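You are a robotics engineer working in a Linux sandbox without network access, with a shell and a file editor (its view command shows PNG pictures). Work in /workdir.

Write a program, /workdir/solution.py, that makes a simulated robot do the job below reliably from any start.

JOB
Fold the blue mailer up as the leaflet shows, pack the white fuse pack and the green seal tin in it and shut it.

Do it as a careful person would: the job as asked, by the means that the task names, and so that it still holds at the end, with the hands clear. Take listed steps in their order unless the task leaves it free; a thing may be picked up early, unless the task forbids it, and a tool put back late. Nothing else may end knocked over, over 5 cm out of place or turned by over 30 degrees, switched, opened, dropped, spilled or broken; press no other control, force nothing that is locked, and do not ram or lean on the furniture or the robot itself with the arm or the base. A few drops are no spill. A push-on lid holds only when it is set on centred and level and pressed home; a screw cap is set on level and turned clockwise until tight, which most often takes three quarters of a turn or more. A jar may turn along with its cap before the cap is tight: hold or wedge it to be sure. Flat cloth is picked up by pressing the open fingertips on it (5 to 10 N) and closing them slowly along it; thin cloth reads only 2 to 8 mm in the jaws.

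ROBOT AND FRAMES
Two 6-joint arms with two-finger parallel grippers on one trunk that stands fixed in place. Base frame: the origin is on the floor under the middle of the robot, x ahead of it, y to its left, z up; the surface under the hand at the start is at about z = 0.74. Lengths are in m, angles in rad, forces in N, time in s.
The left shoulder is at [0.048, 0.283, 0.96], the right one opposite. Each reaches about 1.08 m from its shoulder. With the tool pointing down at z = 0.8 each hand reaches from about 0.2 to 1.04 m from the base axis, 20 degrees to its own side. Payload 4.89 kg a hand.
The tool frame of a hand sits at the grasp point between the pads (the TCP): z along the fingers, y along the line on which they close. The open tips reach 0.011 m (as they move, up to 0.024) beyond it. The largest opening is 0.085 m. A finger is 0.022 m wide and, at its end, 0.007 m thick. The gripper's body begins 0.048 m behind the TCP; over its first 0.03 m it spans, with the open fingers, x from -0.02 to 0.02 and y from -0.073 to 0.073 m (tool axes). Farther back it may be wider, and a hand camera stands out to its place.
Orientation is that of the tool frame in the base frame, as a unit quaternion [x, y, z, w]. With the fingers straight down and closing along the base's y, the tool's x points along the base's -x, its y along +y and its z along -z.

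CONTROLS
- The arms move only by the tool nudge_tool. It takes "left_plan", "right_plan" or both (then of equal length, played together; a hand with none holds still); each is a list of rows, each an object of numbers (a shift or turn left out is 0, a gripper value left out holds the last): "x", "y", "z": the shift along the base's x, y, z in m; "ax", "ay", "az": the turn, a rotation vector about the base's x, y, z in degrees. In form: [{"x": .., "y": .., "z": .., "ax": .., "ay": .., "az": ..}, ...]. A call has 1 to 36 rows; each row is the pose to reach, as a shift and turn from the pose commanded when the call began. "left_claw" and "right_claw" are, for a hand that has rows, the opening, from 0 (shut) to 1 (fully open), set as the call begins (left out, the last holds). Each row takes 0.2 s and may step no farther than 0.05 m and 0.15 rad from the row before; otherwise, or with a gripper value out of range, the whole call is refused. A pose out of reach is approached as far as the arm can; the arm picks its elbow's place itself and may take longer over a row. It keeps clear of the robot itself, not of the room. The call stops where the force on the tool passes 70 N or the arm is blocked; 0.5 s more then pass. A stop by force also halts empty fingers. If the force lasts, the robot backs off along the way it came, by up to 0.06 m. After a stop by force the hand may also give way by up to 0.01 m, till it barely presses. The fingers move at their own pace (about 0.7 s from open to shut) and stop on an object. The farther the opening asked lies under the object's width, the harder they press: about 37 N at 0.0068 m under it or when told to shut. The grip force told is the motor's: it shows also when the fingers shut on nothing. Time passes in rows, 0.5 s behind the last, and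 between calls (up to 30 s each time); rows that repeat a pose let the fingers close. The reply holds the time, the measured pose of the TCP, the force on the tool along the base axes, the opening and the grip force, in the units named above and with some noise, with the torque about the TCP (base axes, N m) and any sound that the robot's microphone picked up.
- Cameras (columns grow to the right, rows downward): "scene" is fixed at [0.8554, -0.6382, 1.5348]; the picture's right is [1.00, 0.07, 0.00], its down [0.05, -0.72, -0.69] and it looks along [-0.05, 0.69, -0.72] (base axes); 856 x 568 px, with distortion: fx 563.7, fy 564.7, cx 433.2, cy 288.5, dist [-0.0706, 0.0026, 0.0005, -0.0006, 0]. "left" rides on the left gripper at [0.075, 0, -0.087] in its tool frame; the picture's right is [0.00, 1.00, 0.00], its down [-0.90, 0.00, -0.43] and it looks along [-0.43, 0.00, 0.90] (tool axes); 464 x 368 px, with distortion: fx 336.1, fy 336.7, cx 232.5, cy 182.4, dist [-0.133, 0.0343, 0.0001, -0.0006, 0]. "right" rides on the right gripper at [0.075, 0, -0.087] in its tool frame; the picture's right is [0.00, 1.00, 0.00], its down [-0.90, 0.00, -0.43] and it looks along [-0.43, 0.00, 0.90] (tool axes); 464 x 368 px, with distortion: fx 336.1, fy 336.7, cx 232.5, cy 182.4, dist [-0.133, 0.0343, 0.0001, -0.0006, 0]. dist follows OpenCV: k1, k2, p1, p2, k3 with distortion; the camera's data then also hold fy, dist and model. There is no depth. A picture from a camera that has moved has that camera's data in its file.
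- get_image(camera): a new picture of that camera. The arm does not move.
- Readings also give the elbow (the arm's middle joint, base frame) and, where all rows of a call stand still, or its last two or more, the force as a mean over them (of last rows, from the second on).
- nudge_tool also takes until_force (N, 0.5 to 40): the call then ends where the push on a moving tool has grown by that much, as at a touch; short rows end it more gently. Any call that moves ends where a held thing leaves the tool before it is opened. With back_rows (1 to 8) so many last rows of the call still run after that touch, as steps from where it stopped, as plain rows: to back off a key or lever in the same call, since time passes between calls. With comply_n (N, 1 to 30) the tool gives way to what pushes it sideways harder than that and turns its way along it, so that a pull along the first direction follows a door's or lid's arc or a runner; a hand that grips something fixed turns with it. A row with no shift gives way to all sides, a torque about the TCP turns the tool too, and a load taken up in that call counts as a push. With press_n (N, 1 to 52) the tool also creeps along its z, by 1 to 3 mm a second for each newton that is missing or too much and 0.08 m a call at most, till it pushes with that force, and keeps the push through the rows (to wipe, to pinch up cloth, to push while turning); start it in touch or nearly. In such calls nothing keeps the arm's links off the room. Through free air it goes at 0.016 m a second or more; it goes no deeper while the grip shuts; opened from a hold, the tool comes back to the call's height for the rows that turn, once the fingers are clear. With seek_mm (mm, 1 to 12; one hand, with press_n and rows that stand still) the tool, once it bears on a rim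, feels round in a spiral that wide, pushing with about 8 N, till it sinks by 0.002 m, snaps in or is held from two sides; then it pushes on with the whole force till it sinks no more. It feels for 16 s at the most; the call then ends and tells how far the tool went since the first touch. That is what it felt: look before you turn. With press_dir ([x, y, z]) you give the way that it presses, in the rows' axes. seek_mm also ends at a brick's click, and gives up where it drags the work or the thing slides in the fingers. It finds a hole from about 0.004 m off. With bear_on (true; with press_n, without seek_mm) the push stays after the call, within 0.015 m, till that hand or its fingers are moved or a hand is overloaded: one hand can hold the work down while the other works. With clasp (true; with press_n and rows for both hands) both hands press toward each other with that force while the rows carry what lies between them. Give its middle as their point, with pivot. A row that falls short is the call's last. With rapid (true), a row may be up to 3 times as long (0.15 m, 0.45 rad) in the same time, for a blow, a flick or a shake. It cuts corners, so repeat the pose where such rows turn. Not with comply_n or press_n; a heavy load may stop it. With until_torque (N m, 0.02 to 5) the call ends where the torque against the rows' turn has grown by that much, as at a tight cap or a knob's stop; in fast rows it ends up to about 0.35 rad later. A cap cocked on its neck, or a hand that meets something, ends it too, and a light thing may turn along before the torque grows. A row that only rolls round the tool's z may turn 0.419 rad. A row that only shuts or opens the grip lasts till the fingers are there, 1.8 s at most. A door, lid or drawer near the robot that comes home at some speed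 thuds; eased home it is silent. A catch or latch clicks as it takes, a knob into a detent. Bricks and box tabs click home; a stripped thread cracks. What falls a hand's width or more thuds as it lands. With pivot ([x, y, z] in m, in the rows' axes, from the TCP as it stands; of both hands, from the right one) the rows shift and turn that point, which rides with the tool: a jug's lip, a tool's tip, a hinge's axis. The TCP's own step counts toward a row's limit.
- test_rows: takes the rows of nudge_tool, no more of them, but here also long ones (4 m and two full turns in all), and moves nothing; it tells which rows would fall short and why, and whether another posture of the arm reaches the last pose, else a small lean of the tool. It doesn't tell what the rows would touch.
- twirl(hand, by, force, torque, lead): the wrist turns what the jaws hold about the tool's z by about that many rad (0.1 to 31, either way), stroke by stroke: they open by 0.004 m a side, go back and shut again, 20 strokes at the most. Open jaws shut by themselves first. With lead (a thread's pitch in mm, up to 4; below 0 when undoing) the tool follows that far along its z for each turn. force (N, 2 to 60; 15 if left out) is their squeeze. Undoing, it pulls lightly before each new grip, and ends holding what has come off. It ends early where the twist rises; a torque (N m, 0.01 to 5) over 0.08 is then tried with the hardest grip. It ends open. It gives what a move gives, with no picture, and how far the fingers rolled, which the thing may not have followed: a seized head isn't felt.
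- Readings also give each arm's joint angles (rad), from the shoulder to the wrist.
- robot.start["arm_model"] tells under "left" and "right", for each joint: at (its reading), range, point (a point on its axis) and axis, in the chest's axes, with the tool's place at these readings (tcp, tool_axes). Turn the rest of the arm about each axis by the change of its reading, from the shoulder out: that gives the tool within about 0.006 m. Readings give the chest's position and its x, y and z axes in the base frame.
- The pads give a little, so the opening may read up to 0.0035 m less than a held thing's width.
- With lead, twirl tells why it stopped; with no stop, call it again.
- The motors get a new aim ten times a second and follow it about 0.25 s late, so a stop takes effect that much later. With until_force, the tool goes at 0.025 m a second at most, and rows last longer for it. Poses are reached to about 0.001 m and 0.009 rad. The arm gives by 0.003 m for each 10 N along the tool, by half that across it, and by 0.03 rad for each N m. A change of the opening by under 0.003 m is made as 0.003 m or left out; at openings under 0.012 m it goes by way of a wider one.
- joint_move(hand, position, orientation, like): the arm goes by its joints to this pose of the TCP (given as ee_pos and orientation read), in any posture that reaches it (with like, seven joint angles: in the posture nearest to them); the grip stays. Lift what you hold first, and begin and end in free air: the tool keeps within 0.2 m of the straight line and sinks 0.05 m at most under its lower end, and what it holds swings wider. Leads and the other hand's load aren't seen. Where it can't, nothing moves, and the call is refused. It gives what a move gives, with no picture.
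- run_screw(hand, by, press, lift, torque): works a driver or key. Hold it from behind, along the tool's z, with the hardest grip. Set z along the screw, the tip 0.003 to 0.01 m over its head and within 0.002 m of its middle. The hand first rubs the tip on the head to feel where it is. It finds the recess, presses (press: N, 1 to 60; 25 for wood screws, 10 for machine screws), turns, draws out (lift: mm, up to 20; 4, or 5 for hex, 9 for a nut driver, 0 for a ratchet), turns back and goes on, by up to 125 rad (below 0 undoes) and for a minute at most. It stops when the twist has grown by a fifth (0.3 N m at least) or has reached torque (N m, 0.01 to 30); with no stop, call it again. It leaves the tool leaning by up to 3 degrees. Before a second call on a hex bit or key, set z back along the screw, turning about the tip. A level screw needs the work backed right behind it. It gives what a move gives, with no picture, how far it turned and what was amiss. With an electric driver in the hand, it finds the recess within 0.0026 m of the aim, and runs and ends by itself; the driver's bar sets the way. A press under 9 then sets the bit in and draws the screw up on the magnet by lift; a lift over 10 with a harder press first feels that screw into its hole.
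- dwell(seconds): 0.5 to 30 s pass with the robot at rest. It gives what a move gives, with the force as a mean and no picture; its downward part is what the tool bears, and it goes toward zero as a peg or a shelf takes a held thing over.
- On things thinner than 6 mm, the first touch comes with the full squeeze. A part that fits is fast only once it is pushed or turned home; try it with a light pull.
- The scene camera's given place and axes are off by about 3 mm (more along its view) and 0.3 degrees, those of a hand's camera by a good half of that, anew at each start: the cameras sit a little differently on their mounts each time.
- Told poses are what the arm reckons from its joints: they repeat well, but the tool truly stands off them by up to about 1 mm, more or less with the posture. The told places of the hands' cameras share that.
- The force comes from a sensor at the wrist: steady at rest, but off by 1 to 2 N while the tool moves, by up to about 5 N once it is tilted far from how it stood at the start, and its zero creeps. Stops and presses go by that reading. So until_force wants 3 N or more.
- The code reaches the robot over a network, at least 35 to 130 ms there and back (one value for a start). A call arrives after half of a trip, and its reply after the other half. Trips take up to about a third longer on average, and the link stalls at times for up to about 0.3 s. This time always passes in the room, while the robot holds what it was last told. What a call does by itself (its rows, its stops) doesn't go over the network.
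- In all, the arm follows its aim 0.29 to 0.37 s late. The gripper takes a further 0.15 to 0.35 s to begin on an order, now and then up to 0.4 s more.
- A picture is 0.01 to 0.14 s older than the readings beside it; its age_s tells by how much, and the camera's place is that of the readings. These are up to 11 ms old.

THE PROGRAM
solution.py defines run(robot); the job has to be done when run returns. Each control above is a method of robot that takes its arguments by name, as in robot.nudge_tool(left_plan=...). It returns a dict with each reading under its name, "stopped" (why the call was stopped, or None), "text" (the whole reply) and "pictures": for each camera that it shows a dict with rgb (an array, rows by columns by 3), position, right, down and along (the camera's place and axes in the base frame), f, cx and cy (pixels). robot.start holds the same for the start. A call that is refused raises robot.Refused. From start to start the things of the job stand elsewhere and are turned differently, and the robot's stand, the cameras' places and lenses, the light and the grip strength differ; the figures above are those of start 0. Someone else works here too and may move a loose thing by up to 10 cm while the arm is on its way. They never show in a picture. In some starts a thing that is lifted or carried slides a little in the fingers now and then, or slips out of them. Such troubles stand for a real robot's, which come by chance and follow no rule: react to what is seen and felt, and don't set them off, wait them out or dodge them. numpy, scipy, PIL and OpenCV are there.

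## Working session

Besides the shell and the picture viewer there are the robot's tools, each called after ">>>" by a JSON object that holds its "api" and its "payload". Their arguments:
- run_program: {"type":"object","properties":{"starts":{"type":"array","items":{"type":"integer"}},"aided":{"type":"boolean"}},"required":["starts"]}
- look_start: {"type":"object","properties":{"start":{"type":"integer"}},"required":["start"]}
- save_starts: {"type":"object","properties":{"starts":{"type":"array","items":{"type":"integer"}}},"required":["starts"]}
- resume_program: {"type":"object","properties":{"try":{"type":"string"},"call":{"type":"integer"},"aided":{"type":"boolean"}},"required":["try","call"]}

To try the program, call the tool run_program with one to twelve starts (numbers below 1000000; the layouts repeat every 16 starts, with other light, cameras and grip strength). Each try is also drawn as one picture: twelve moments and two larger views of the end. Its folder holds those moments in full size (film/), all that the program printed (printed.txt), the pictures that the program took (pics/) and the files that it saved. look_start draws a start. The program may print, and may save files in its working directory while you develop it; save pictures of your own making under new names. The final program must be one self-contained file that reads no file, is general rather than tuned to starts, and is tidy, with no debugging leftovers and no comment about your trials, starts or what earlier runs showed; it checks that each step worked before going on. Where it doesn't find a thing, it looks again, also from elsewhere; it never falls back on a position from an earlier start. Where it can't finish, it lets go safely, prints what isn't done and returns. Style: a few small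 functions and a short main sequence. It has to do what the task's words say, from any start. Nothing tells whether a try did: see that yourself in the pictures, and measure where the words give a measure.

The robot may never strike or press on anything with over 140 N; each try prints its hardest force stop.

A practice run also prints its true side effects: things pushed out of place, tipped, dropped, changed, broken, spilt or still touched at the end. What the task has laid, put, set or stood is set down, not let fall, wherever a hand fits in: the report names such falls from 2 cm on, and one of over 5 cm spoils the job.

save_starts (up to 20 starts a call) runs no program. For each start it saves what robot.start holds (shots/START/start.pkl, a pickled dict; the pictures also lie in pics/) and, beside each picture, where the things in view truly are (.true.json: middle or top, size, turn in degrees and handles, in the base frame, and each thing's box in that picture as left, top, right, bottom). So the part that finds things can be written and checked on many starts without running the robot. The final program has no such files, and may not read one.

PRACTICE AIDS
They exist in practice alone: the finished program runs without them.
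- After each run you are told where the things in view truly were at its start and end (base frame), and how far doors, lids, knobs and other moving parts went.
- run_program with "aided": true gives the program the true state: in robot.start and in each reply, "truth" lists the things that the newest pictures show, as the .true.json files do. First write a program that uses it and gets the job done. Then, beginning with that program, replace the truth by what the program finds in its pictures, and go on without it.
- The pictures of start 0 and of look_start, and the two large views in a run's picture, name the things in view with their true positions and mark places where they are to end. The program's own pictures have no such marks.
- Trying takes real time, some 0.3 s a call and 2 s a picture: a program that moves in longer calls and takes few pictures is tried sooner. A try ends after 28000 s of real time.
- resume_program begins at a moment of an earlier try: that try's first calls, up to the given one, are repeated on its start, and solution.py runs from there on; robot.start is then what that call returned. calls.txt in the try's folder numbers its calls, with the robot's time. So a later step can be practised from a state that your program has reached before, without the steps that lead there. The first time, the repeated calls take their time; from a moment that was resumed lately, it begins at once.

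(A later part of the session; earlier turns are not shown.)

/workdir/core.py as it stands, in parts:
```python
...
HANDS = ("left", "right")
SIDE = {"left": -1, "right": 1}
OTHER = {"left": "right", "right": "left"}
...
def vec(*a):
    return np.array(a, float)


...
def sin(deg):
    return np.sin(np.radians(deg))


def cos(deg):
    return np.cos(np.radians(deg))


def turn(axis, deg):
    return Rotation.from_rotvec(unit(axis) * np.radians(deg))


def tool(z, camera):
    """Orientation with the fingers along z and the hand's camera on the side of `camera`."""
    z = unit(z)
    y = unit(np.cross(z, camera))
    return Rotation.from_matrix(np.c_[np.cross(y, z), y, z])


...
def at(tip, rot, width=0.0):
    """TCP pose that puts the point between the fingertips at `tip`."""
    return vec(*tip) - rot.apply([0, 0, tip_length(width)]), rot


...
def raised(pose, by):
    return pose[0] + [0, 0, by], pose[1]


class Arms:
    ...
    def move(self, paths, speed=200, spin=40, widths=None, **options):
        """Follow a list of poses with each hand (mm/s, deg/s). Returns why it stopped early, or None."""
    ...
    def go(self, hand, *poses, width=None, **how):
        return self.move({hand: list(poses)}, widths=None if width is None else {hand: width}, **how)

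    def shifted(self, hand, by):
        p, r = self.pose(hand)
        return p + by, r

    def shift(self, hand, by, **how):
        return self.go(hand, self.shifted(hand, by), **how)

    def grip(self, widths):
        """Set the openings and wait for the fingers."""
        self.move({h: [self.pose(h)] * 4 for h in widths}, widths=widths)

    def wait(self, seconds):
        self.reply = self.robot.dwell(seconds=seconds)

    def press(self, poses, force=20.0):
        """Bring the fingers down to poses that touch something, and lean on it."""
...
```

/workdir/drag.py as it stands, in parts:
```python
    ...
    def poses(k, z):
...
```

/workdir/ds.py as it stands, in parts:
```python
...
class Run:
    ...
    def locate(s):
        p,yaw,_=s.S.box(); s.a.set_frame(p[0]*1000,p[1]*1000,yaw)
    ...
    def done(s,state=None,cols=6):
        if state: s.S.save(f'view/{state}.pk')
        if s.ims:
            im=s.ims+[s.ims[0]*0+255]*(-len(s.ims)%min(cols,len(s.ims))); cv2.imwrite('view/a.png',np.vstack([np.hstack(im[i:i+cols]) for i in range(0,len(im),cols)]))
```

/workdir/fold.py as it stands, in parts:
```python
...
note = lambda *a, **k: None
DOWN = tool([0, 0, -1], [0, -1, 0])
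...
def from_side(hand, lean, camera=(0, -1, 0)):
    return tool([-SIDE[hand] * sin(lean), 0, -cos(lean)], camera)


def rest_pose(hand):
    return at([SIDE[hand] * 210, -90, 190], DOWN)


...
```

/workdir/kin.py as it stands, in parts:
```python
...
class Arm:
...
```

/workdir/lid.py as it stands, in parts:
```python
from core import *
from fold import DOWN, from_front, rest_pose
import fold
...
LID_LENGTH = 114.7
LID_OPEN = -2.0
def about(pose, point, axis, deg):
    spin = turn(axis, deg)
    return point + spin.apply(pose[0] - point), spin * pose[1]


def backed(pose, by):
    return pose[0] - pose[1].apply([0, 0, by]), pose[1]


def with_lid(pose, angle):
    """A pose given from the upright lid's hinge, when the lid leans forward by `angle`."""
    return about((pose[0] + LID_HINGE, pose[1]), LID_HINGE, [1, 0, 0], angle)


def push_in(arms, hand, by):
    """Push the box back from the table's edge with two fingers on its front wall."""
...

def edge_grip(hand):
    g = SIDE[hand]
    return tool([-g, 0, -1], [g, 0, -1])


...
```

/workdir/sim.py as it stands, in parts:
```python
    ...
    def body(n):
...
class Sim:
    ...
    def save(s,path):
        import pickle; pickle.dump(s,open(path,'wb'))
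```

```bash
cd /workdir && cat kin.py && python3 - <<'E'
s=open('lid.py').read()
a=s.index("def edge_grip"); 
s=s[:a]+'''def edge_grip(hand, lean):
    return tool([-SIDE[hand] * sin(lean), 0, -cos(lean)], [SIDE[hand], 0, 0])


def on_wing(hand, folded=0, lid=LID_OPEN):
    g = SIDE[hand]
    return with_lid(about(at([g * 111, 0, 77], edge_grip(hand, 42), 3), vec(g * 87, 0, 0), [0, 0, -g], folded), lid)


def on_tuck(hand, folded=0):
    pose = at([SIDE[hand] * 45, 0, LID_LENGTH + 26], edge_grip(hand, 25), 3)
    return with_lid(about(pose, vec(0, 0, LID_LENGTH), [1, 0, 0], folded), LID_OPEN)


def take_edges(arms, poses):
    arms.move({h: [backed(p, 70)] for h, p in poses.items()}, widths={h: 36 for h in poses})
    arms.move({h: [p] for h, p in poses.items()}, speed=80)
    arms.grip({h: 0 for h in poses})


def fold_tuck(arms):
    take_edges(arms, {"left": on_wing("left"), "right": on_tuck("right")})
    note('tuck taken')
    arms.go("right", *(on_tuck("right", a) for a in range(10, 101, 10)), spin=25)
    note('tuck 100')
    arms.wait(3)
    arms.go("right", *(on_tuck("right", a) for a in (90, 80, 70, 60, 54)), spin=25)
    arms.grip({"right": 30})
    arms.go("right", backed(on_tuck("right", 54), 60), speed=80)
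    arms.grip({"left": 30})
    arms.move({"left": [backed(on_wing("left"), 70)], "right": [backed(on_wing("right"), 110)]})
    note('tuck left')


def fold_wings(arms):
    take_edges(arms, {h: on_wing(h) for h in HANDS})
    note('wings taken')
    arms.move({h: [on_wing(h, a) for a in np.linspace(0, 95, 11)] for h in HANDS}, spin=25)
    note('wings 95')
    arms.move({h: [on_wing(h, 95, a) for a in np.linspace(0, 48, 9)] for h in HANDS}, spin=15)
    arms.move({h: [on_wing(h, 90, 50)] for h in HANDS}, spin=15)
    note('lid 50')
    arms.wait(3)


def leave_wing(arms, hand):
    arms.grip({hand: 22})
    arms.go(hand, backed(on_wing(hand, 90, 50), 50), speed=60)
    arms.go(hand, arms.shifted(hand, [SIDE[hand] * 70, -10, 30]), rest_pose(hand))
    note('wing left')


def shut_lid(arms):
    """The left hand backs the box; one right finger bends the tuck flap in while the other brings the lid down."""
    width = 42

    def straddle(lid, out=0, lean=None):
        tip, _ = with_lid((vec(0, 1.5, LID_LENGTH - 32 + out), DOWN), lid)
        lean = lid - 29 if lean is None else lean
        rot = tool([0, sin(lean), -cos(lean)], [1, 0, 0])
        return at(tip - width / 2 * vec(0, cos(lean), sin(lean)), rot, width)

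    leave_wing(arms, "right")
    arms.go("right", raised(straddle(35, 22, 0), 50), straddle(38, 20, 0), width=width)
    arms.go("right", straddle(50, 20, 0), speed=40)
    note('on lid')
    leave_wing(arms, "left")
    back = tool([sin(40), 0, -cos(40)], [-1, 0, 0])
    arms.go("left", at([-190, 95, 130], back), at([-20, 95, 60], back), at([0, 85, 25], back), width=0)
    arms.go("left", at([0, 69, 25], back), speed=40)
    note('backed')
    arms.go("right", straddle(50, 20), straddle(50), speed=25)
    note('tuck bent')
    arms.go("right", *map(straddle, (54, 58, 62)), speed=25)
    note('62')
    arms.go("right", *map(straddle, (66, 69)), speed=25)
    note('69')
    arms.go("right", straddle(71, 14, 20), straddle(74, 14, 0), speed=25)
    note('74')
    arms.go("right", *(straddle(a, 14, 0) for a in (80, 86, 90, 93)), speed=25)
    note('shut')
    arms.wait(10)
    arms.shift("right", [0, 0, 12], speed=20)
    arms.move({"left": [arms.shifted("left", [0, 20, 0]), at([-150, 95, 130], back), rest_pose("left")],
               "right": [arms.shifted("right", [0, 0, 40]), arms.shifted("right", [0, 0, 90]), rest_pose("right")]})
    note('lid')
'''
open('lid.py','w').write(s)
E
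cat > t3.py <<'E'
from ds import *
from fold import *
from lid import *
r=Run('s2',views=((0,30),(90,5)),half=.22,n=220); a=r.a
r.only=('tuck 100','wings 95','lid 50','on lid','backed','tuck bent','62','69','74','shut','lid')
push_in(a,'right',50); r.locate(); r.S.m.body('base').mass[0]+=.1
fold_tuck(a); r.locate(); fold_wings(a); shut_lid(a); r.done('s3')
E
time python3 t3.py | sed 's/Rfe=.. Rbe=.. Ro=.. Rt=.. Ri=.. //; s/Lfe=.. Lbe=.. Lo=.. Lt=.. Li=.. //; s/{.[RL]., .[RL].}//'
```

```text
import numpy as np, pickle
from scipy.spatial.transform import Rotation as Rot
ST=pickle.load(open('/workdir/shots/0/start.pkl','rb')); AM=ST['arm_model']; J=[0,1,3,4,5,6]
def rod(a,t):
    K=np.array([[0,-a[2],a[1]],[a[2],0,-a[0]],[-a[1],a[0],0]]); return np.eye(3)+np.sin(t)*K+(1-np.cos(t))*K@K
class Arm:
    def __init__(s,h):
        m=AM[h]; s.at=np.array(m['at'])[J]; s.rng=np.array(m['range'])[J]
        s.P=np.array(m['point'])[J]+[0,0,.96]; s.A=np.array(m['axis'])[J]; s.A/=np.linalg.norm(s.A,axis=1)[:,None]
        s.tcp=np.array(m['tcp'])+[0,0,.96]; s.R=Rot.from_matrix(np.array(m['tool_axes']).T).as_matrix(); s.q=s.at.copy()
    def fk(s,q):
        R=np.eye(3); t=np.zeros(3); P=[];A=[]
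        for i in range(6):
            P.append(R@s.P[i]+t); A.append(R@s.A[i]); r=rod(s.A[i],q[i]-s.at[i])
            t=t+R@(s.P[i]-r@s.P[i]); R=R@r
        return R@s.tcp+t,R@s.R,np.array(P),np.array(A)
    def ik(s,p,R):
        q=s.q.copy()
        for it in range(30):
            p0,R0,P,A=s.fk(q); e=np.r_[p-p0,0.3*Rot.from_matrix(R@R0.T).as_rotvec()]
            if np.linalg.norm(e)<1e-4: break
            Jm=np.c_[np.cross(A,p0-P),0.3*A].T
            dq=Jm.T@np.linalg.solve(Jm@Jm.T+1e-5*np.eye(6),e); dq*=min(1,.3/np.abs(dq).max())
            q=np.clip(q+dq,s.rng[:,0],s.rng[:,1])
        s.q=q; return np.linalg.norm(e)
    def caps(s):
        p,R,P,A=s.fk(s.q); z=R[:,2]; w=p-.242*z; u=(P[3]-P[4]); u/=np.linalg.norm(u)
        return [(p-.11*z,w-.025*z,.042),(w,P[4]+A[4]*np.sign(A[4]@(P[4]-w))*.02,.045),(P[4],P[3],.045),(P[3],P[2],.042)]
def segd(a,b,c,d):
    t=np.linspace(0,1,12)[:,None]; X=a+(b-a)*t; v=d-c; k=np.clip((X-c)@v/(v@v),0,1)[:,None]
    return np.linalg.norm(X-c-k*v,axis=1).min()
pushed in F=89 B=86 | box [-0. 50.] 0.5 t0  
       
tuck taken F=89 B=87 | box [-0.2 -1.7] 0.5 t0  
       r.pad-|tuck:35 r.pad+|tuck:35 l.pad+|Lw:40 l.pad-|Lw:37
tuck 100  F=89 B=87 tuck=100 | box [-1.8 -1.4] 0.4 t0  
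       r.pad+|tuck:43 r.pad-|tuck:38 l.pad+|Lw:40 l.pad-|Lw:40
tuck left F=89 B=88 tuck=54 | box [-2.  -0.7] 0.6 t0  
       r.pad+|tuck:37 r.pad-|tuck:39 l.pad+|Lw:40 l.pad-|Lw:42
wings taken F=89 B=88 tuck=54 | box [-0.1 -1. ] 0.6 t0  
       r.pad+|Rw:35 r.pad-|Rw:36 l.pad+|Lw:38 l.pad-|Lw:35
wings 95  F=89 B=87 tuck=52 Rw=95 Lw=95 | box [ 0.1 -1.7] 0.7 t0  
       r.pad+|Rw:36 r.pad-|Rw:37 l.pad+|Lw:38 l.pad-|Lw:38
lid 50    F=89 B=92 lid=48 tuck=52 Rw=90 Lw=90 | box [0.  3.6] 0.6 t0  
       r.pad+|Rw:37 r.pad-|Rw:38 l.pad+|Lw:38 l.pad-|Lw:39 B|Ri:2 B|Li:2
wing left F=88 B=92 lid=36 tuck=52 Rw=86 Lw=87 | box [ 4.6 -8. ] 3.3 t2  {'reach r': (41, [0.44, 1.13, 2.14, 4.76, 2.0, -0.02])}
       B|Ri:3 B|Li:6 r.pad+|Rw:37 r.pad-|Rw:39 l.pad+|Lw:42 l.pad-|Lw:44 Rw|Ri:3 Rbe|Ri:2 Lw|Li:5 Rfe|Ri:1 Lbe|Li:1
on lid    F=88 B=92 lid=37 tuck=84 Rw=86 Lw=90 | box [ -0.2 -14.4] 0.5 t0  
       Rfe|Ri:1 B|Ri:2 B|Li:3 Rw|Ri:4 l.pad+|Lw:39 l.pad-|Lw:43 Rbe|Ri:1 Lw|Li:1 r.pad+|tuck:7 r.pad-|lid:16
wing left F=88 B=92 lid=40 tuck=83 Rw=87 Lw=87 | box [  0.1 -14.1] 0.5 t0  {'reach l': (43, [0.44, 1.13, 2.14, 4.76, 2.02, -0.02])}
       Rfe|Ri:1 r.pad-|lid:3 r.pad+|tuck:3 Rw|Ri:3 Lw|Li:2 Rbe|Ri:1
backed    F=88 B=92 lid=41 tuck=90 Rw=87 Lw=87 | box [  1.1 -21.2] 5.0 t0  
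       Rfe|Ri:1 B|Ri:2 B|Li:2 r.pad-|lid:3 r.pad+|tuck:7 Rw|Ri:3 Lw|Li:2 Rbe|Ri:1 Lbe|Li:1 l.link-|lid:11
tuck bent F=88 B=92 lid=42 tuck=141 Rw=87 Lw=87 | box [  1.6 -21.8] 5.3 t0  
       Rfe|Ri:1 B|Ri:3 B|Li:3 l.link-|lid:10 r.pad+|tuck:8 Rw|Ri:2 Lw|Li:2 Rbe|Ri:1 Lbe|Li:1
62        F=88 B=92 lid=47 tuck=138 Rw=88 Lw=88 | box [  1.9 -22.2] 5.5 t0  
       Rfe|Ri:1 B|Ri:3 B|Li:3 l.link-|lid:8 r.pad+|tuck:3 Rw|Ri:2 Lw|Li:2 Rbe|Ri:1 Lbe|Li:1 r.pad-|lid:6
69        F=88 B=92 lid=56 tuck=138 Rw=88 Lw=88 | box [  1.9 -22.2] 5.4 t0  
       Rfe|Ri:1 B|Ri:3 B|Li:3 l.link-|lid:7 r.pad-|lid:7 r.pad+|tuck:3 Rw|Ri:2 Lw|Li:2 Rbe|Ri:1 Lbe|Li:1
74        F=88 B=92 lid=56 tuck=123 Rw=88 Lw=88 | box [  2.1 -34. ] 0.7 t0  
       B|Ri:3 B|Li:3 l.link-|lid:6 r.pad-|lid:32 r.pad+|tuck:23 Rw|Ri:2 Lw|Li:2 Rbe|Ri:1 Lbe|Li:1
shut      F=88 B=87 lid=96 tuck=86 Rw=88 Lw=88 | box [  2.3 -33.1] 1.0 t0  
       B|Ri:3 B|Li:3 r.pad-|lid:60 r.pad+|tuck:38 Rw|Ri:3 Lw|Li:3 Rbe|Ri:1 Lbe|Li:1 Rfe|Ri:1 Lfe|Li:1 l.link-|lid:6 Rt|Rbe:1 Lt|Lbe:1 r.pad+|lid:8
lid       F=88 B=87 lid=93 tuck=86 Rw=88 Lw=88 | box [  2.3 -33. ] 1.0 t0  
       Rfe|Ri:1 Lfe|Li:1 r.pad-|lid:5 Rw|Ri:2 Lw|Li:2 Rbe|Ri:1 Lbe|Li:1 base|tuck:1 F|tuck:1
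real	0m22.945s
user	0m22.888s
sys	0m0.132s
```

View /workdir/view/a.png

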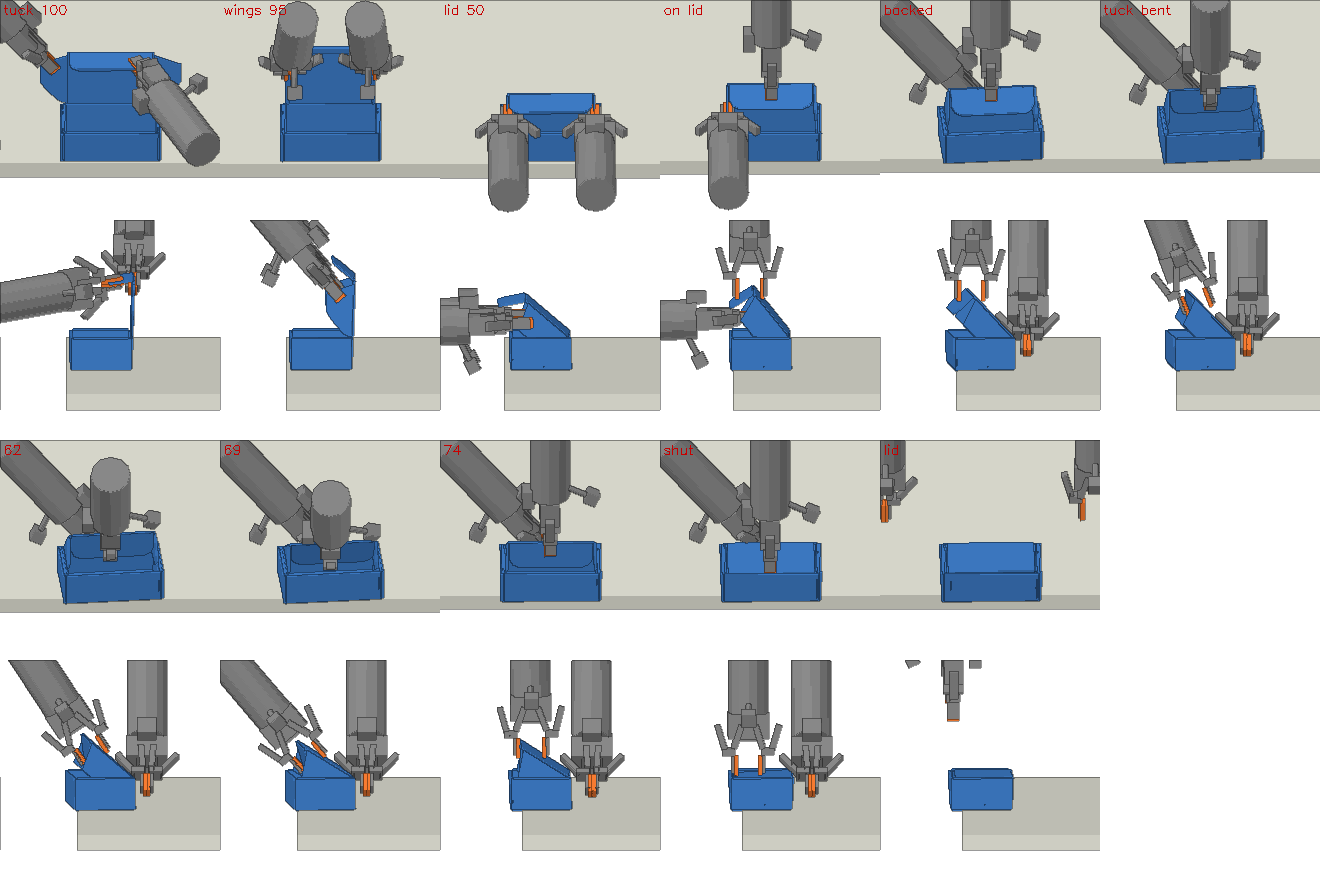

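```bash
cd /workdir && python3 - <<'E'
import kin,numpy as np
print(np.round(kin.Arm('left').rng,2).tolist())
s=open('lid.py').read()
a=s.index("def leave_wing"); b=s.index("def shut_lid")
s=s[:a].rstrip()+'''
    arms.grip({h: 26 for h in HANDS})
    note('let go')
    arms.move({h: [backed(on_wing(h, 90, 44), 20), (backed(on_wing(h, 90, 40), 60)[0], on_wing(h, 90, 30)[1])] for h in HANDS}, speed=50)
    note('clear')
    arms.move({h: [arms.shifted(h, [SIDE[h] * 60, 0, 30]), rest_pose(h)] for h in HANDS})
    note('wings')


'''+s[b:]
a=s.index('    leave_wing(arms, "right")'); b=s.index('    arms.go("right", straddle(50, 20), straddle(50)')
s=s[:a]+'''    back = tool([0.3, -0.45, -1], [-1, 0, 0])
    arms.move({"left": [at([-150, 110, 190], back), at([0, 95, 90], back), at([0, 85, 25], back)],
               "right": [raised(straddle(35, 24, 0), 45)]}, widths={"left": 0, "right": width})
    arms.go("left", at([0, 68, 25], back), speed=40)
    note('backed')
    arms.go("right", straddle(30, 22, 0), speed=60)
    arms.go("right", straddle(40, 14, 10), straddle(48, 10), speed=30)
    note('on lid')
'''+s[b:].replace('straddle(50, 20), straddle(50)','straddle(50)')
s=s.replace("edge_grip(hand, 42)","edge_grip(hand, 37)").replace('at([-150, 95, 130], back), rest_pose','at([0, 95, 90], back), at([-150, 110, 190], back), rest_pose')
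open('lid.py','w').write(s)
E
cat > t3.py <<'E'
from ds import *
from fold import *
from lid import *
r=Run('s2',views=((0,30),(90,5)),half=.22,n=220); a=r.a
r.only=('wings 95','lid 50','let go','clear','backed','on lid','tuck bent','62','69','74','shut','lid')
n=fold.note
def nn(t): n(t); print('      q',r.S.arm['l'].q.round(2).tolist(),r.S.arm['r'].q.round(2).tolist())
fold.note=nn
push_in(a,'right',60); r.locate(); r.S.m.body('base').mass[0]+=.1
fold_tuck(a); r.locate(); fold_wings(a); r.locate(); r.S.save('view/s3.pk'); shut_lid(a); r.done('s4')
E
cat > flt.sh <<'E'
sed -E 's/[RL](fe|be|o|t|i)=(8[6-9]|9[0-3]) //g; s/\{.[RL]., .[RL].\}//; s/ ?[RL]?[a-zBF]+\|[RL](i|be|fe):[0-9]+//g'
E
python3 t3.py | sh flt.sh
```

```text
[[-2.97, 2.97], [-1.66, 1.95], [0.03, 2.86], [-1.15, 4.76], [-2.97, 2.97], [-3.05, 3.05]]
pushed in F=89 B=85 | box [ 0. 60.] 0.5 t0  
       
      q [0.17, 0.07, 2.0, 2.07, 1.57, 0.17] [0.16, 0.07, 2.0, 2.07, 1.57, 0.16]
tuck taken F=89 B=87 | box [-0.4 -1.8] 0.5 t0  
       r.pad-|tuck:35 r.pad+|tuck:43 l.pad+|Lw:36 l.pad-|Lw:36
      q [0.02, 0.6, 1.56, 2.14, 0.92, -1.54] [0.19, 0.59, 1.32, 1.96, 1.14, -1.37]
tuck 100  F=89 B=87 tuck=100 | box [-1.5 -2.2] 0.4 t0  
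       r.pad+|tuck:39 r.pad-|tuck:43 l.pad+|Lw:41 l.pad-|Lw:42
      q [0.02, 0.6, 1.56, 2.14, 0.92, -1.54] [0.3, 1.07, 1.83, 4.6, 1.42, -1.61]
tuck left F=89 B=87 tuck=54 | box [-2.1 -1.7] 0.4 t0  
       r.pad+|tuck:37 r.pad-|tuck:40 l.pad+|Lw:41 l.pad-|Lw:41
      q [-0.04, 0.51, 1.52, 1.97, 0.93, -1.61] [-0.08, 0.49, 1.46, 1.85, 0.93, -1.67]
wings taken F=89 B=88 tuck=52 | box [-0.2 -0.6] 0.4 t0  
       r.pad+|Rw:35 r.pad-|Rw:35 l.pad+|Lw:38 l.pad-|Lw:35
      q [0.02, 0.59, 1.56, 2.14, 0.92, -1.54] [0.03, 0.6, 1.54, 2.13, 0.92, -1.55]
wings 95  F=89 B=87 tuck=51 Rw=95 Lw=95 | box [ 0.3 -0.9] 0.7 t0  
       r.pad+|Rw:37 r.pad-|Rw:38 l.pad+|Lw:39 l.pad-|Lw:38
      q [0.4, 0.53, 1.83, 2.91, 1.85, 0.41] [0.4, 0.54, 1.82, 2.91, 1.84, 0.4]
lid 50    F=89 B=92 lid=48 tuck=51 Rw=90 Lw=90 | box [0.  3.8] 0.4 t0  
       r.pad+|Rw:41 r.pad-|Rw:42 l.pad+|Lw:39 l.pad-|Lw:41
      q [0.52, 1.14, 1.89, 4.54, 2.1, 0.03] [0.52, 1.14, 1.89, 4.53, 2.08, 0.03]
let go    F=89 B=92 lid=23 tuck=51 Rw=77 Lw=77 | box [0.  3.8] 0.4 t0  
       r.pad+|Rw:37 r.pad-|Rw:38 l.pad+|Lw:36 l.pad-|Lw:38 Rt|Rw:2 Lt|Lw:2
      q [0.52, 1.14, 1.89, 4.54, 2.1, 0.03] [0.52, 1.14, 1.89, 4.53, 2.08, 0.03]
clear     F=89 B=83 lid=16 tuck=51 Rw=77 Lw=77 | box [  0.2 -55.8] 0.4 t5  
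       r.pad-|Rw:1 Lt|Lw:1 l.pad+|Lw:2
      q [0.56, 0.79, 2.18, 4.08, 2.09, 0.24] [0.56, 0.79, 2.17, 4.08, 2.07, 0.24]
wings     F=89 B=83 lid=15 tuck=51 Rw=54 Lw=54 | box [  0.1 -55.8] 0.3 t0  
      
      q [0.14, 0.19, 1.87, 2.05, 1.57, 0.15] [0.15, 0.2, 1.85, 2.05, 1.57, 0.14]
backed    F=89 B=83 lid=5 tuck=41 Rw=54 Lw=54 | box [  0.7 -21.8] 9.2 t0  
       r.fing-|tuck:6 l.link-|lid:11
      q [0.28, 0.92, 1.14, 1.73, 1.2, -1.29] [0.48, 0.46, 1.48, 1.93, 1.57, -1.09]
on lid    F=89 B=83 lid=25 tuck=95 Rw=54 Lw=54 | box [ 20.1 -50.2] 25.4 t28  
       l.link-|lid:8 r.fing-|tuck:4 r.knu-|tuck:8
      q [0.28, 0.92, 1.14, 1.73, 1.2, -1.29] [0.56, 0.47, 1.82, 2.57, 1.74, -1.04]
tuck bent F=89 B=83 lid=24 tuck=105 Rw=54 Lw=54 | box [ 19.9 -50.5] 24.9 t28  
       l.link-|lid:4 r.knu-|tuck:5
      q [0.28, 0.92, 1.14, 1.73, 1.2, -1.29] [0.56, 0.49, 1.84, 2.64, 1.76, -1.05]
62        F=92 B=83 lid=24 tuck=114 Rw=54 Lw=54 | box [ 19.6 -44.8] 29.8 t21  
       l.link-|lid:1 r.knu-|tuck:4 Rt|Rw:1 Lt|Lw:1 r.knu+|F:4 F|Rt:1 F|Lt:1
      q [0.28, 0.92, 1.14, 1.73, 1.2, -1.29] [0.62, 0.54, 1.96, 3.0, 1.89, -1.04]
69        F=92 B=83 lid=24 tuck=120 Rw=54 Lw=54 | box [  7.4 -33. ] 32.7 t9  
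       r.knu+|F:2 r.knu-|tuck:4
      q [0.28, 0.92, 1.14, 1.73, 1.2, -1.29] [0.65, 0.61, 2.01, 3.21, 1.97, -1.05]
74        F=89 B=83 lid=25 tuck=135 Rw=54 Lw=54 | box [  6.9 -29.8] 32.3 t12  
       r.knu-|tuck:4 r.pad+|F:1 Rt|Rw:1 Lt|Lw:1 l.knu-|lid:2
      q [0.28, 0.92, 1.14, 1.73, 1.2, -1.29] [0.51, 0.52, 1.68, 2.2, 1.57, -1.07]
shut      F=87 B=83 lid=10 tuck=135 Rw=54 Lw=54 | box [  1.9 -23.5] 31.4 t2  
       l.knu-|lid:3 r.knu-|tuck:4 l.link-|lid:2 r.link-|tuck:3 r.fing+|F:1
      q [0.28, 0.92, 1.14, 1.73, 1.2, -1.29] [0.51, 0.56, 1.71, 2.28, 1.57, -1.07]
lid       F=86 B=83 lid=13 tuck=80 Rw=54 Lw=54 | box [ -9.1 -13.2] 23.0 t0  
       r.fing+|F:1 l.link-|lid:3 r.link-|tuck:4 r.pad+|F:1 r.knu-|tuck:1
      q [0.16, 0.07, 2.0, 2.07, 1.57, 0.17] [0.17, 0.08, 1.99, 2.07, 1.57, 0.16]
```

View /workdir/view/a.png

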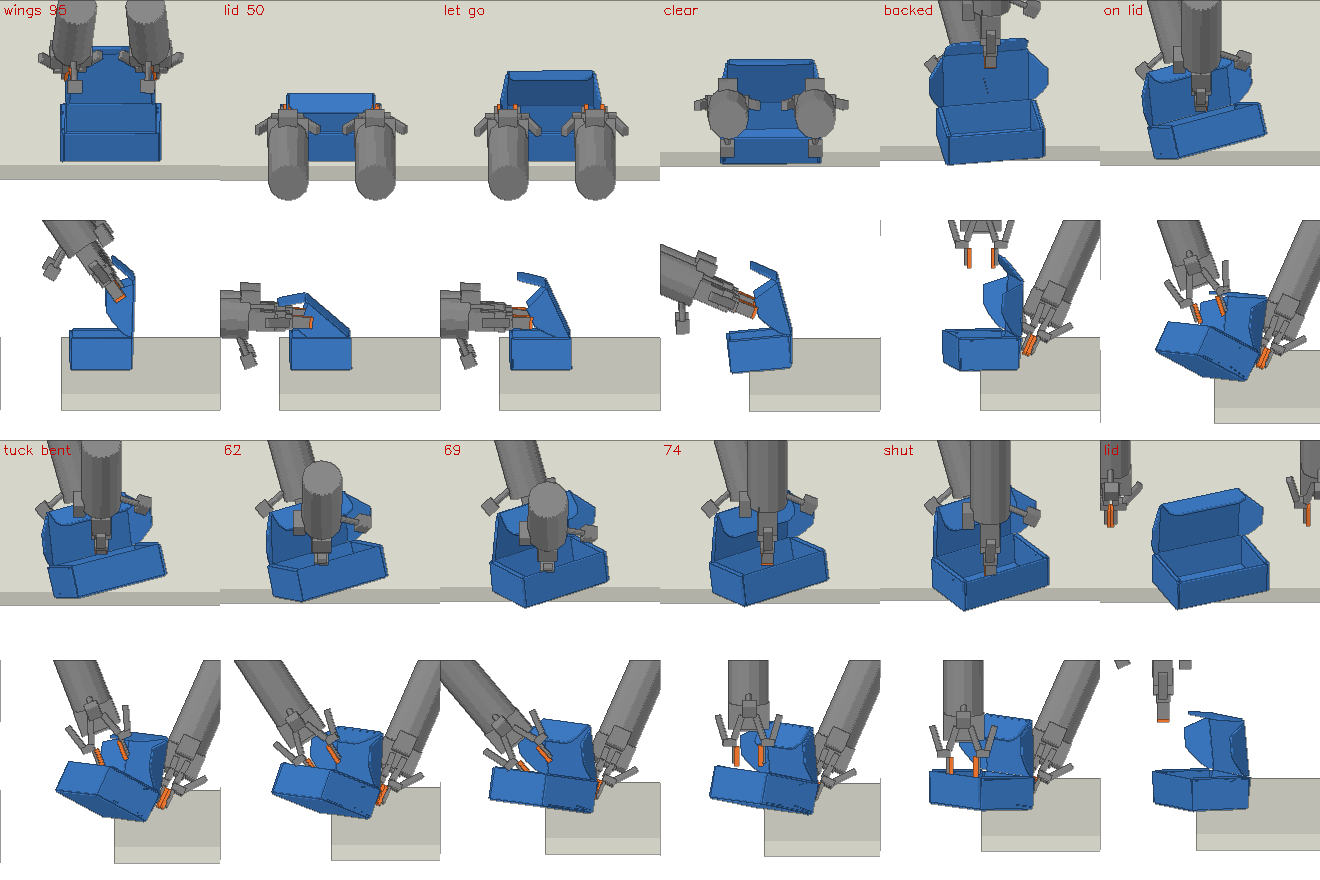

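```bash
cd /workdir && cp lid.py lid_A.py && python3 - <<'E'
s=open('lid.py').read()
a=s.index("def edge_grip"); b=s.index("def shut_lid")
s=s[:a]+'''def on_lid(hand, x, up, lean=20):
    """The jaws round the upright lid from above, their tips `up` from its hinge."""
    rot = tool([-SIDE[hand] * sin(lean), 0, -cos(lean)], [SIDE[hand], 0, 0])
    return at([x, 0, up], rot, 3)


def take_edge(arms, hand, pose, depth):
    arms.go(hand, backed(pose, depth + 20), width=40)
    arms.go(hand, pose, speed=80)
    arms.grip({hand: 0})


def leave_edge(arms, hand, depth):
    arms.grip({hand: 30})
    arms.go(hand, backed(arms.pose(hand), depth + 20), speed=100)


def fold_wing(arms, hand):
    g, holder = SIDE[hand], OTHER[hand]

    def push(angle):
        rot = turn([0, 0, 1], g * np.interp(angle, (0, 150), (10, -25))) * from_side(hand, 52)
        return with_lid(at([g * (87 + 44 * cos(angle) + 5 * sin(angle)), 12 * cos(angle) - 44 * sin(angle), 60], rot), LID_OPEN)

    start = push(-45)
    arms.move({holder: [at([-g * 120, -20, 290], DOWN)], hand: [at([g * 230, 20, 170], from_side(hand, 52))]}, widths={hand: 0})
    take_edge(arms, holder, with_lid(on_lid(holder, g * 25, LID_LENGTH - 8, 10), LID_OPEN), 63)
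    note('lid held')
    arms.go(hand, (start[0] + [g * 65, -30, 25], start[1]), (start[0] + [g * 45, 0, 10], start[1]), start, speed=150)
    arms.go(hand, *map(push, range(-30, 91, 15)), speed=50)
    note('wing 90')
    arms.go(hand, *map(push, (100, 110, 120, 130, 140, 147, 153)), speed=40)
    note('wing over')
    arms.wait(5)
    arms.go(hand, *map(push, range(150, 59, -30)), at([g * 190, 0, 160], from_side(hand, 52)), speed=100)
    leave_edge(arms, holder, 63)
    arms.move({holder: [at([-g * 120, -20, 290], DOWN), rest_pose(holder)], hand: [rest_pose(hand)]})
    note('wing')


def fold_tuck(arms):
    def bent(tuck, lid=LID_OPEN):
        return with_lid(about(on_lid("right", 35, LID_LENGTH + 24, 30), vec(0, 0, LID_LENGTH), [1, 0, 0], tuck), lid)

    arms.go("right", at([120, -20, 290], DOWN))
    take_edge(arms, "right", bent(0), 35)
    note('tuck taken')
    arms.go("right", *map(bent, range(10, 101, 10)), spin=25)
    note('tuck 100')
    arms.wait(3)
    arms.go("right", bent(75), bent(50), *(bent(np.interp(a, (0, 55), (50, 35)), a) for a in range(5, 56, 10)), spin=25, speed=60)
    note('lid 55')
    arms.wait(5)
    arms.go("right", bent(42, 45), bent(48, 35), bent(52, 30), spin=25, speed=60)
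    leave_edge(arms, "right", 35)
    arms.go("right", arms.shifted("right", [40, 0, 40]), rest_pose("right"))
    note('tuck')


'''+s[b:]
s=s.replace("import DOWN, from_front, rest_pose","import DOWN, from_front, from_side, rest_pose")
open('lid.py','w').write(s)
E
cat > t3.py <<'E'
from ds import *
from fold import *
from lid import *
r=Run('s2',views=((0,30),(90,5)),half=.22,n=220); a=r.a
r.only=('wing 90','wing over','tuck 100','lid 55','tuck','backed','on lid','tuck bent','69','74','shut','lid')
push_in(a,'right',70); r.locate(); r.S.m.body('base').mass[0]+=.1
fold_wing(a,'right'); r.locate(); r.only=r.only[1:]; fold_wing(a,'left'); r.locate();  r.S.save('view/s3.pk'); fold_tuck(a); r.locate(); r.S.save('view/s4.pk'); shut_lid(a); r.done('s5',cols=7)
E
python3 t3.py | sh flt.sh
```

```text
pushed in F=89 B=87 | box [-0. 70.] 0.5 t0  
       
lid held  F=89 B=88 | box [ 0. -0.] 0.5 t0  
       l.pad+|lid:23 l.pad-|lid:21 l.pad+|tuck:13 l.pad-|tuck:14
wing 90   F=89 B=88 Rw=90 | box [-1.2 -2.9] 0.2 t0  
       l.pad+|lid:25 l.pad-|lid:30 l.pad+|tuck:15 l.pad-|tuck:14 r.pad+|Rw:3
wing over F=89 B=87 Rw=151 | box [-1.7 -1.3] 0.4 t0  
       l.pad+|lid:26 l.pad-|lid:30 l.pad+|tuck:17 l.pad-|tuck:14 r.pad+|Rw:4
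wing      F=89 B=85 Rw=93 | box [-1. -1.] 0.4 t0  
       l.pad+|lid:24 l.pad-|lid:22 l.pad+|tuck:14 l.pad-|tuck:16 r.pad+|Rw:3
lid held  F=89 B=88 Rw=93 | box [-0.  -0.1] 0.4 t0  
       r.pad-|tuck:13 r.pad-|lid:24 r.pad+|lid:21 r.pad+|tuck:14
wing 90   F=89 B=87 Rw=93 Lw=90 | box [ 1.2 -3. ] 0.7 t0  
       r.pad+|lid:30 r.pad-|lid:28 r.pad+|tuck:14 r.pad-|tuck:14 l.pad-|Lw:3
wing over F=89 B=87 Rw=93 Lw=151 | box [ 1.6 -1.2] 0.6 t0  
       r.pad+|lid:30 r.pad-|lid:26 r.pad+|tuck:14 r.pad-|tuck:16 l.pad-|Lw:4
wing      F=89 B=87 Rw=93 Lw=93 | box [ 0.8 -0.9] 0.5 t0  
       r.pad+|lid:22 r.pad-|lid:24 r.pad+|tuck:15 r.pad-|tuck:14 l.pad-|Lw:3
tuck taken F=89 B=87 Rw=93 Lw=93 | box [-1.7 -3.8] 0.2 t0  
       r.pad-|tuck:40 r.pad+|tuck:39
tuck 100  F=89 B=92 lid=21 tuck=67 Rw=93 Lw=93 | box [-3.1 70.1] 2.3 t8  {'low r': -1}
       r.pad+|tuck:40 r.pad-|tuck:43
lid 55    F=89 B=92 lid=53 tuck=35 Rw=93 Lw=92 | box [ -8.  -17.5] 6.3 t0  
       r.pad+|tuck:42 r.pad-|tuck:41
tuck      F=89 B=87 lid=26 tuck=37 Rw=93 Lw=92 | box [ -5.8 -13. ] 7.6 t0  
       r.pad+|tuck:41 r.pad-|tuck:39
   STOP the force on the tool passed its limit
   STOP the force on the tool passed its limit
backed    F=89 B=91 lid=8 tuck=51 Rw=92 Lw=92 | box [-36.1  14.7] 9.0 t0  
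       r.pad-|tuck:3 r.fing-|tuck:5 l.fing-|B:87
on lid    F=89 B=83 lid=25 tuck=119 Rw=92 Lw=92 | box [-35.4   4.9] 11.3 t0  
       l.fing-|B:3 l.fing-|lid:3 r.pad-|tuck:11 r.fing-|tuck:9 l.link-|lid:14
tuck bent F=89 B=83 lid=28 tuck=130 Rw=92 Lw=92 | box [-35.4   4.9] 11.3 t0  
       l.fing-|B:1 l.fing-|lid:1 r.fing-|tuck:4
62        F=89 B=84 lid=29 tuck=95 Rw=92 Lw=92 | box [-35.4   4.6] 11.2 t0  
       l.fing-|lid:1 r.fing-|tuck:3 r.knu-|tuck:1
69        F=89 B=85 lid=34 tuck=95 Rw=92 Lw=92 | box [-35.4   4.6] 11.2 t0  
       r.knu-|tuck:1 r.pad+|F:1
74        F=89 B=84 lid=33 tuck=119 Rw=92 Lw=92 | box [-35.4   5.5] 11.5 t0  
       r.knu-|tuck:4 l.fing-|B:1 l.fing-|lid:2
shut      F=89 B=83 lid=29 tuck=125 Rw=92 Lw=92 | box [-35.4   5.3] 11.4 t0  
       l.fing-|B:1 l.fing-|lid:2 r.knu-|tuck:4 r.link-|tuck:3
lid       F=89 B=83 lid=21 tuck=80 Rw=92 Lw=92 | box [-34.3  13. ] 14.0 t0  
       l.fing-|B:1 l.fing-|lid:2 r.link-|tuck:3
```

View /workdir/view/a.png

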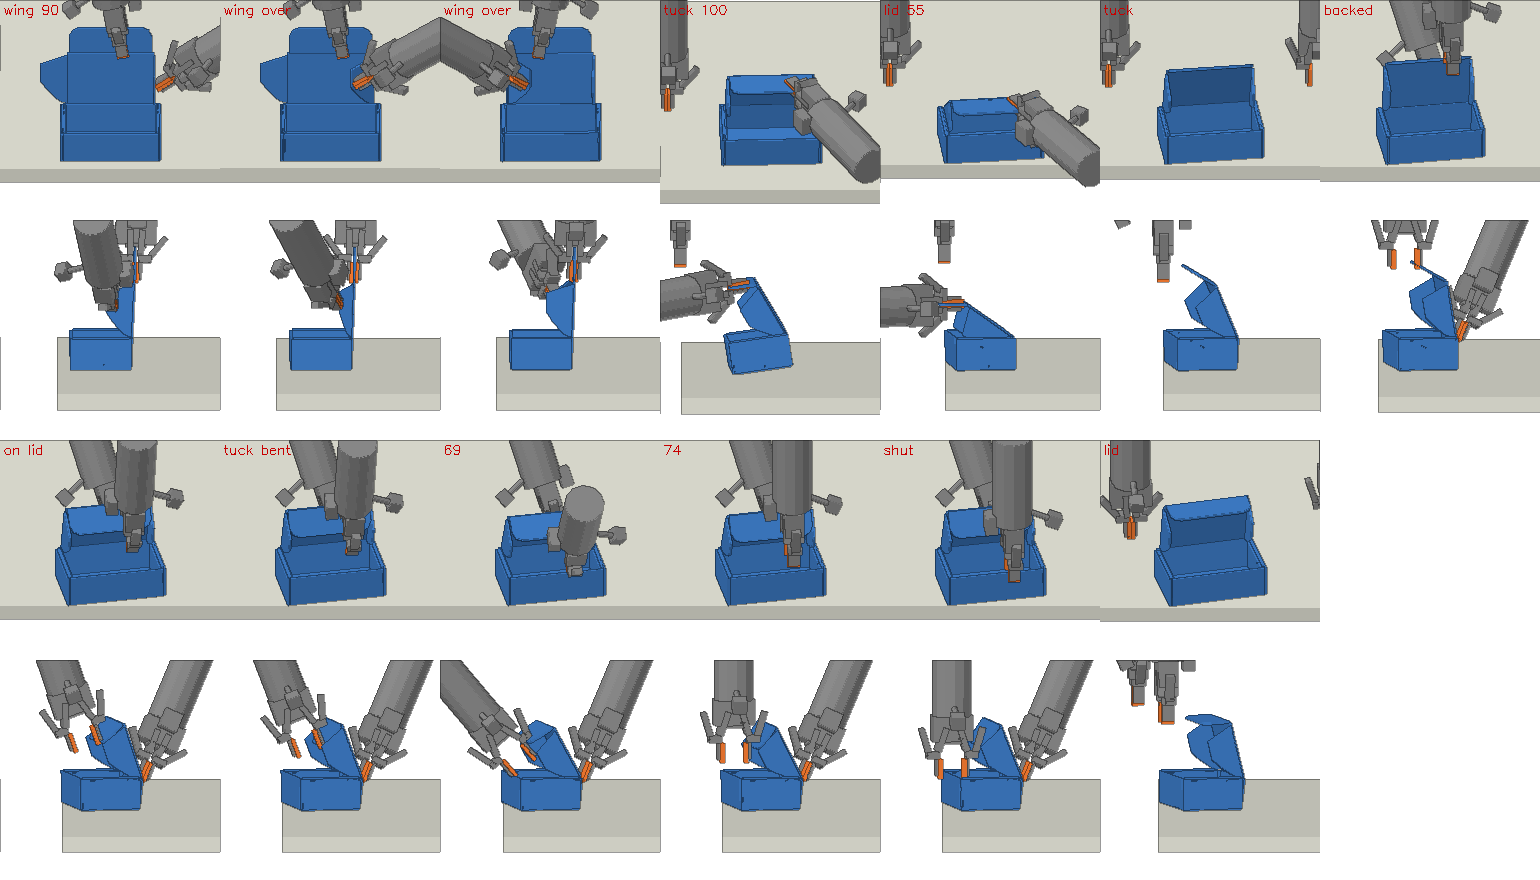

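```bash
cd /workdir && python3 - <<'E'
s=open('lid.py').read()
a=s.index("def fold_tuck")
s=s[:a]+'''def hold_box(arms):
    """Two left fingertips bear on the outer edge of the left side wall."""
    pose = at([-103, 0, 65], tool([sin(20), 0, -cos(20)], [-1, 0, 0]), 60)
    arms.go("left", backed(pose, 90), backed(pose, 25), width=60)
    arms.press({"left": pose}, 24)


def fold_tuck(arms):
    def bent(tuck, lid=LID_OPEN):
        return with_lid(about(on_lid("right", 25, LID_LENGTH + 24, 15), vec(0, 0, LID_LENGTH), [1, 0, 0], tuck), lid)

    arms.go("right", at([120, -20, 290], DOWN))
    take_edge(arms, "right", bent(0), 35)
    note('tuck taken')
    arms.go("right", *(bent(a, LID_OPEN - a / 16) for a in range(10, 101, 10)), spin=25)
    note('tuck 100')
    arms.wait(3)
    arms.go("right", bent(75, -5), bent(50), *(bent(np.interp(a, (0, 52), (50, 35)), a) for a in range(2, 53, 10)), spin=25, speed=60)
    note('lid 55')
    arms.go("right", bent(42, 42), bent(48, 33), bent(52, 27), spin=25, speed=60)
    leave_edge(arms, "right", 35)
    note('tuck')


def straddle(lid, tuck, back, front):
    """Pose and opening with one fingertip on the lid and one on the tuck flap, so far from their crease."""
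    tips = [with_lid((p, DOWN), lid)[0] for p in (
        vec(0, 1.5, LID_LENGTH - back), vec(0, 0, LID_LENGTH) + turn([1, 0, 0], tuck).apply([0, 1.5, front]))]
    span = tips[0] - tips[1]
    width = np.linalg.norm(span)
    return at(np.mean(tips, 0), tool([0, span[2], -span[1]], [1, 0, 0]), width), width


def shut_lid(arms):
    """One finger brings the lid down while the other bends the tuck flap in behind the front wall."""
    pose, width = straddle(28, 62, 12, 46)
    arms.go("right", arms.shifted("right", [0, 0, 60]), raised(pose, 50), raised(pose, 12), width=width)
    for key in ((28, 62, 12, 46), (38, 70, 15, 44), (48, 82, 21, 42), (52, 98, 28, 39), (54, 111, 32, 36)):
        pose, width = straddle(*key)
        arms.go("right", pose, width=width, speed=30, spin=20)
        note(str(key[:2]))
    arms.go("right", *(straddle(a, 111, 32, 36)[0] for a in (58, 62)), speed=25)
    note('62')
    arms.go("right", *(straddle(a, 111, 32, 36)[0] for a in (66, 69)), speed=25)
    note('69')

    def down(lid, lean=0):
        tip, _ = with_lid((vec(0, 1.5, LID_LENGTH - 17), DOWN), lid)
        return at(tip - width / 2 * vec(0, cos(lean), sin(lean)), tool([0, sin(lean), -cos(lean)], [1, 0, 0]), width)

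    arms.go("right", down(71, 20), down(74), speed=25)
    note('74')
    arms.go("right", *map(down, (80, 86, 90, 93)), speed=25)
    note('shut')
    arms.wait(10)
    arms.shift("right", [0, 0, 12], speed=20)
    arms.shift("left", [-3, 0, 14], speed=20)
    arms.move({h: [arms.shifted(h, [SIDE[h] * 30, 0, 80]), rest_pose(h)] for h in HANDS})
    note('lid')
'''
s=s.replace("(100, 110, 120, 130, 140, 147, 153)","(100, 110, 120, 130, 140, 146, 151)")
open('lid.py','w').write(s)
E
cat > t3.py <<'E'
from ds import *
from fold import *
from lid import *
r=Run('s3',views=((0,30),(90,5)),half=.2,n=220); a=r.a
r.only=('tuck 100','lid 55','(28, 62)','(38, 70)','(48, 82)','(52, 98)','(54, 111)','62','69','74','shut','lid')
hold_box(a); fold_tuck(a); r.S.save('view/s4.pk'); shut_lid(a); r.done('s5',cols=6)
E
python3 t3.py | sh flt.sh
```

```text
tuck taken F=89 B=88 Rw=93 Lw=93 | box [2.2 0.1] 0.7 t1  
       l.pad+|Lt:13 l.pad-|Lt:12 r.pad-|tuck:37 r.pad+|tuck:38
tuck 100  F=89 B=83 lid=3 tuck=96 Rw=93 Lw=93 | box [3.  0.9] 0.9 t0  
       r.pad+|tuck:38 r.pad-|tuck:38 l.pad+|Lt:13 l.pad-|Lt:10
lid 55    F=89 B=91 lid=50 tuck=36 Rw=93 Lw=93 | box [ 2.7 -0.7] -0.1 t0  
       r.pad+|tuck:37 r.pad-|tuck:42 l.pad+|Lt:15 l.pad-|Lt:12
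tuck      F=89 B=90 lid=25 tuck=53 Rw=93 Lw=93 | box [ 3.5 -1.9] -0.3 t0  
       r.pad+|tuck:39 r.pad-|tuck:41 l.pad+|Lt:13 l.pad-|Lt:21
(28, 62)  F=89 B=90 lid=30 tuck=54 Rw=93 Lw=93 | box [ 3.5 -1.9] -0.4 t0  
       l.pad-|Lt:17 r.pad+|tuck:2
(38, 70)  F=89 B=91 lid=40 tuck=64 Rw=93 Lw=93 | box [ 3.5 -1.8] -0.5 t0  
       r.pad+|tuck:3 l.pad-|Lt:17
(48, 82)  F=89 B=91 lid=49 tuck=80 Rw=93 Lw=93 | box [ 3.5 -1.8] -0.5 t0  
       r.pad+|tuck:4 l.pad-|Lt:17
(52, 98)  F=89 B=88 lid=56 tuck=94 Rw=93 Lw=93 | box [ 3.6 -1.6] -0.3 t0  
       r.pad+|tuck:5 l.pad-|Lt:17
(54, 111) F=89 B=83 lid=62 tuck=99 Rw=93 Lw=93 | box [ 3.6 -1.1] -0.0 t0  
       r.pad-|lid:4 r.pad+|tuck:6 l.pad-|Lt:17 l.pad+|Lt:1
62        F=89 B=83 lid=70 tuck=99 Rw=93 Lw=93 | box [ 3.7 -1. ] -0.0 t0  
       r.pad-|lid:1 r.pad+|tuck:6 l.pad+|Lt:1 l.pad-|Lt:17
69        F=89 B=83 lid=77 tuck=99 Rw=93 Lw=93 | box [ 3.7 -0.7] -0.0 t0  
       r.pad-|lid:1 r.pad+|tuck:5 l.pad+|Lt:1 l.pad-|Lt:17
74        F=83 B=85 lid=78 tuck=90 Rw=93 Lw=93 | box [ 3.8 -0.9] -0.2 t0  
       r.pad-|lid:4 r.pad+|tuck:3 l.pad+|Lt:1 l.pad-|Lt:17 F|tuck:4
shut      F=83 B=86 lid=96 tuck=83 Rw=93 Lw=93 | box [ 3.8 -0.9] -0.3 t0  
       F|tuck:3 r.pad-|lid:3 l.pad-|Lt:17
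lid       F=83 B=86 lid=96 tuck=83 Rw=93 Lw=93 | box [ 3.8 -0.9] -0.3 t0  
       F|tuck:2 r.pad-|lid:2 l.pad-|Lt:17
```

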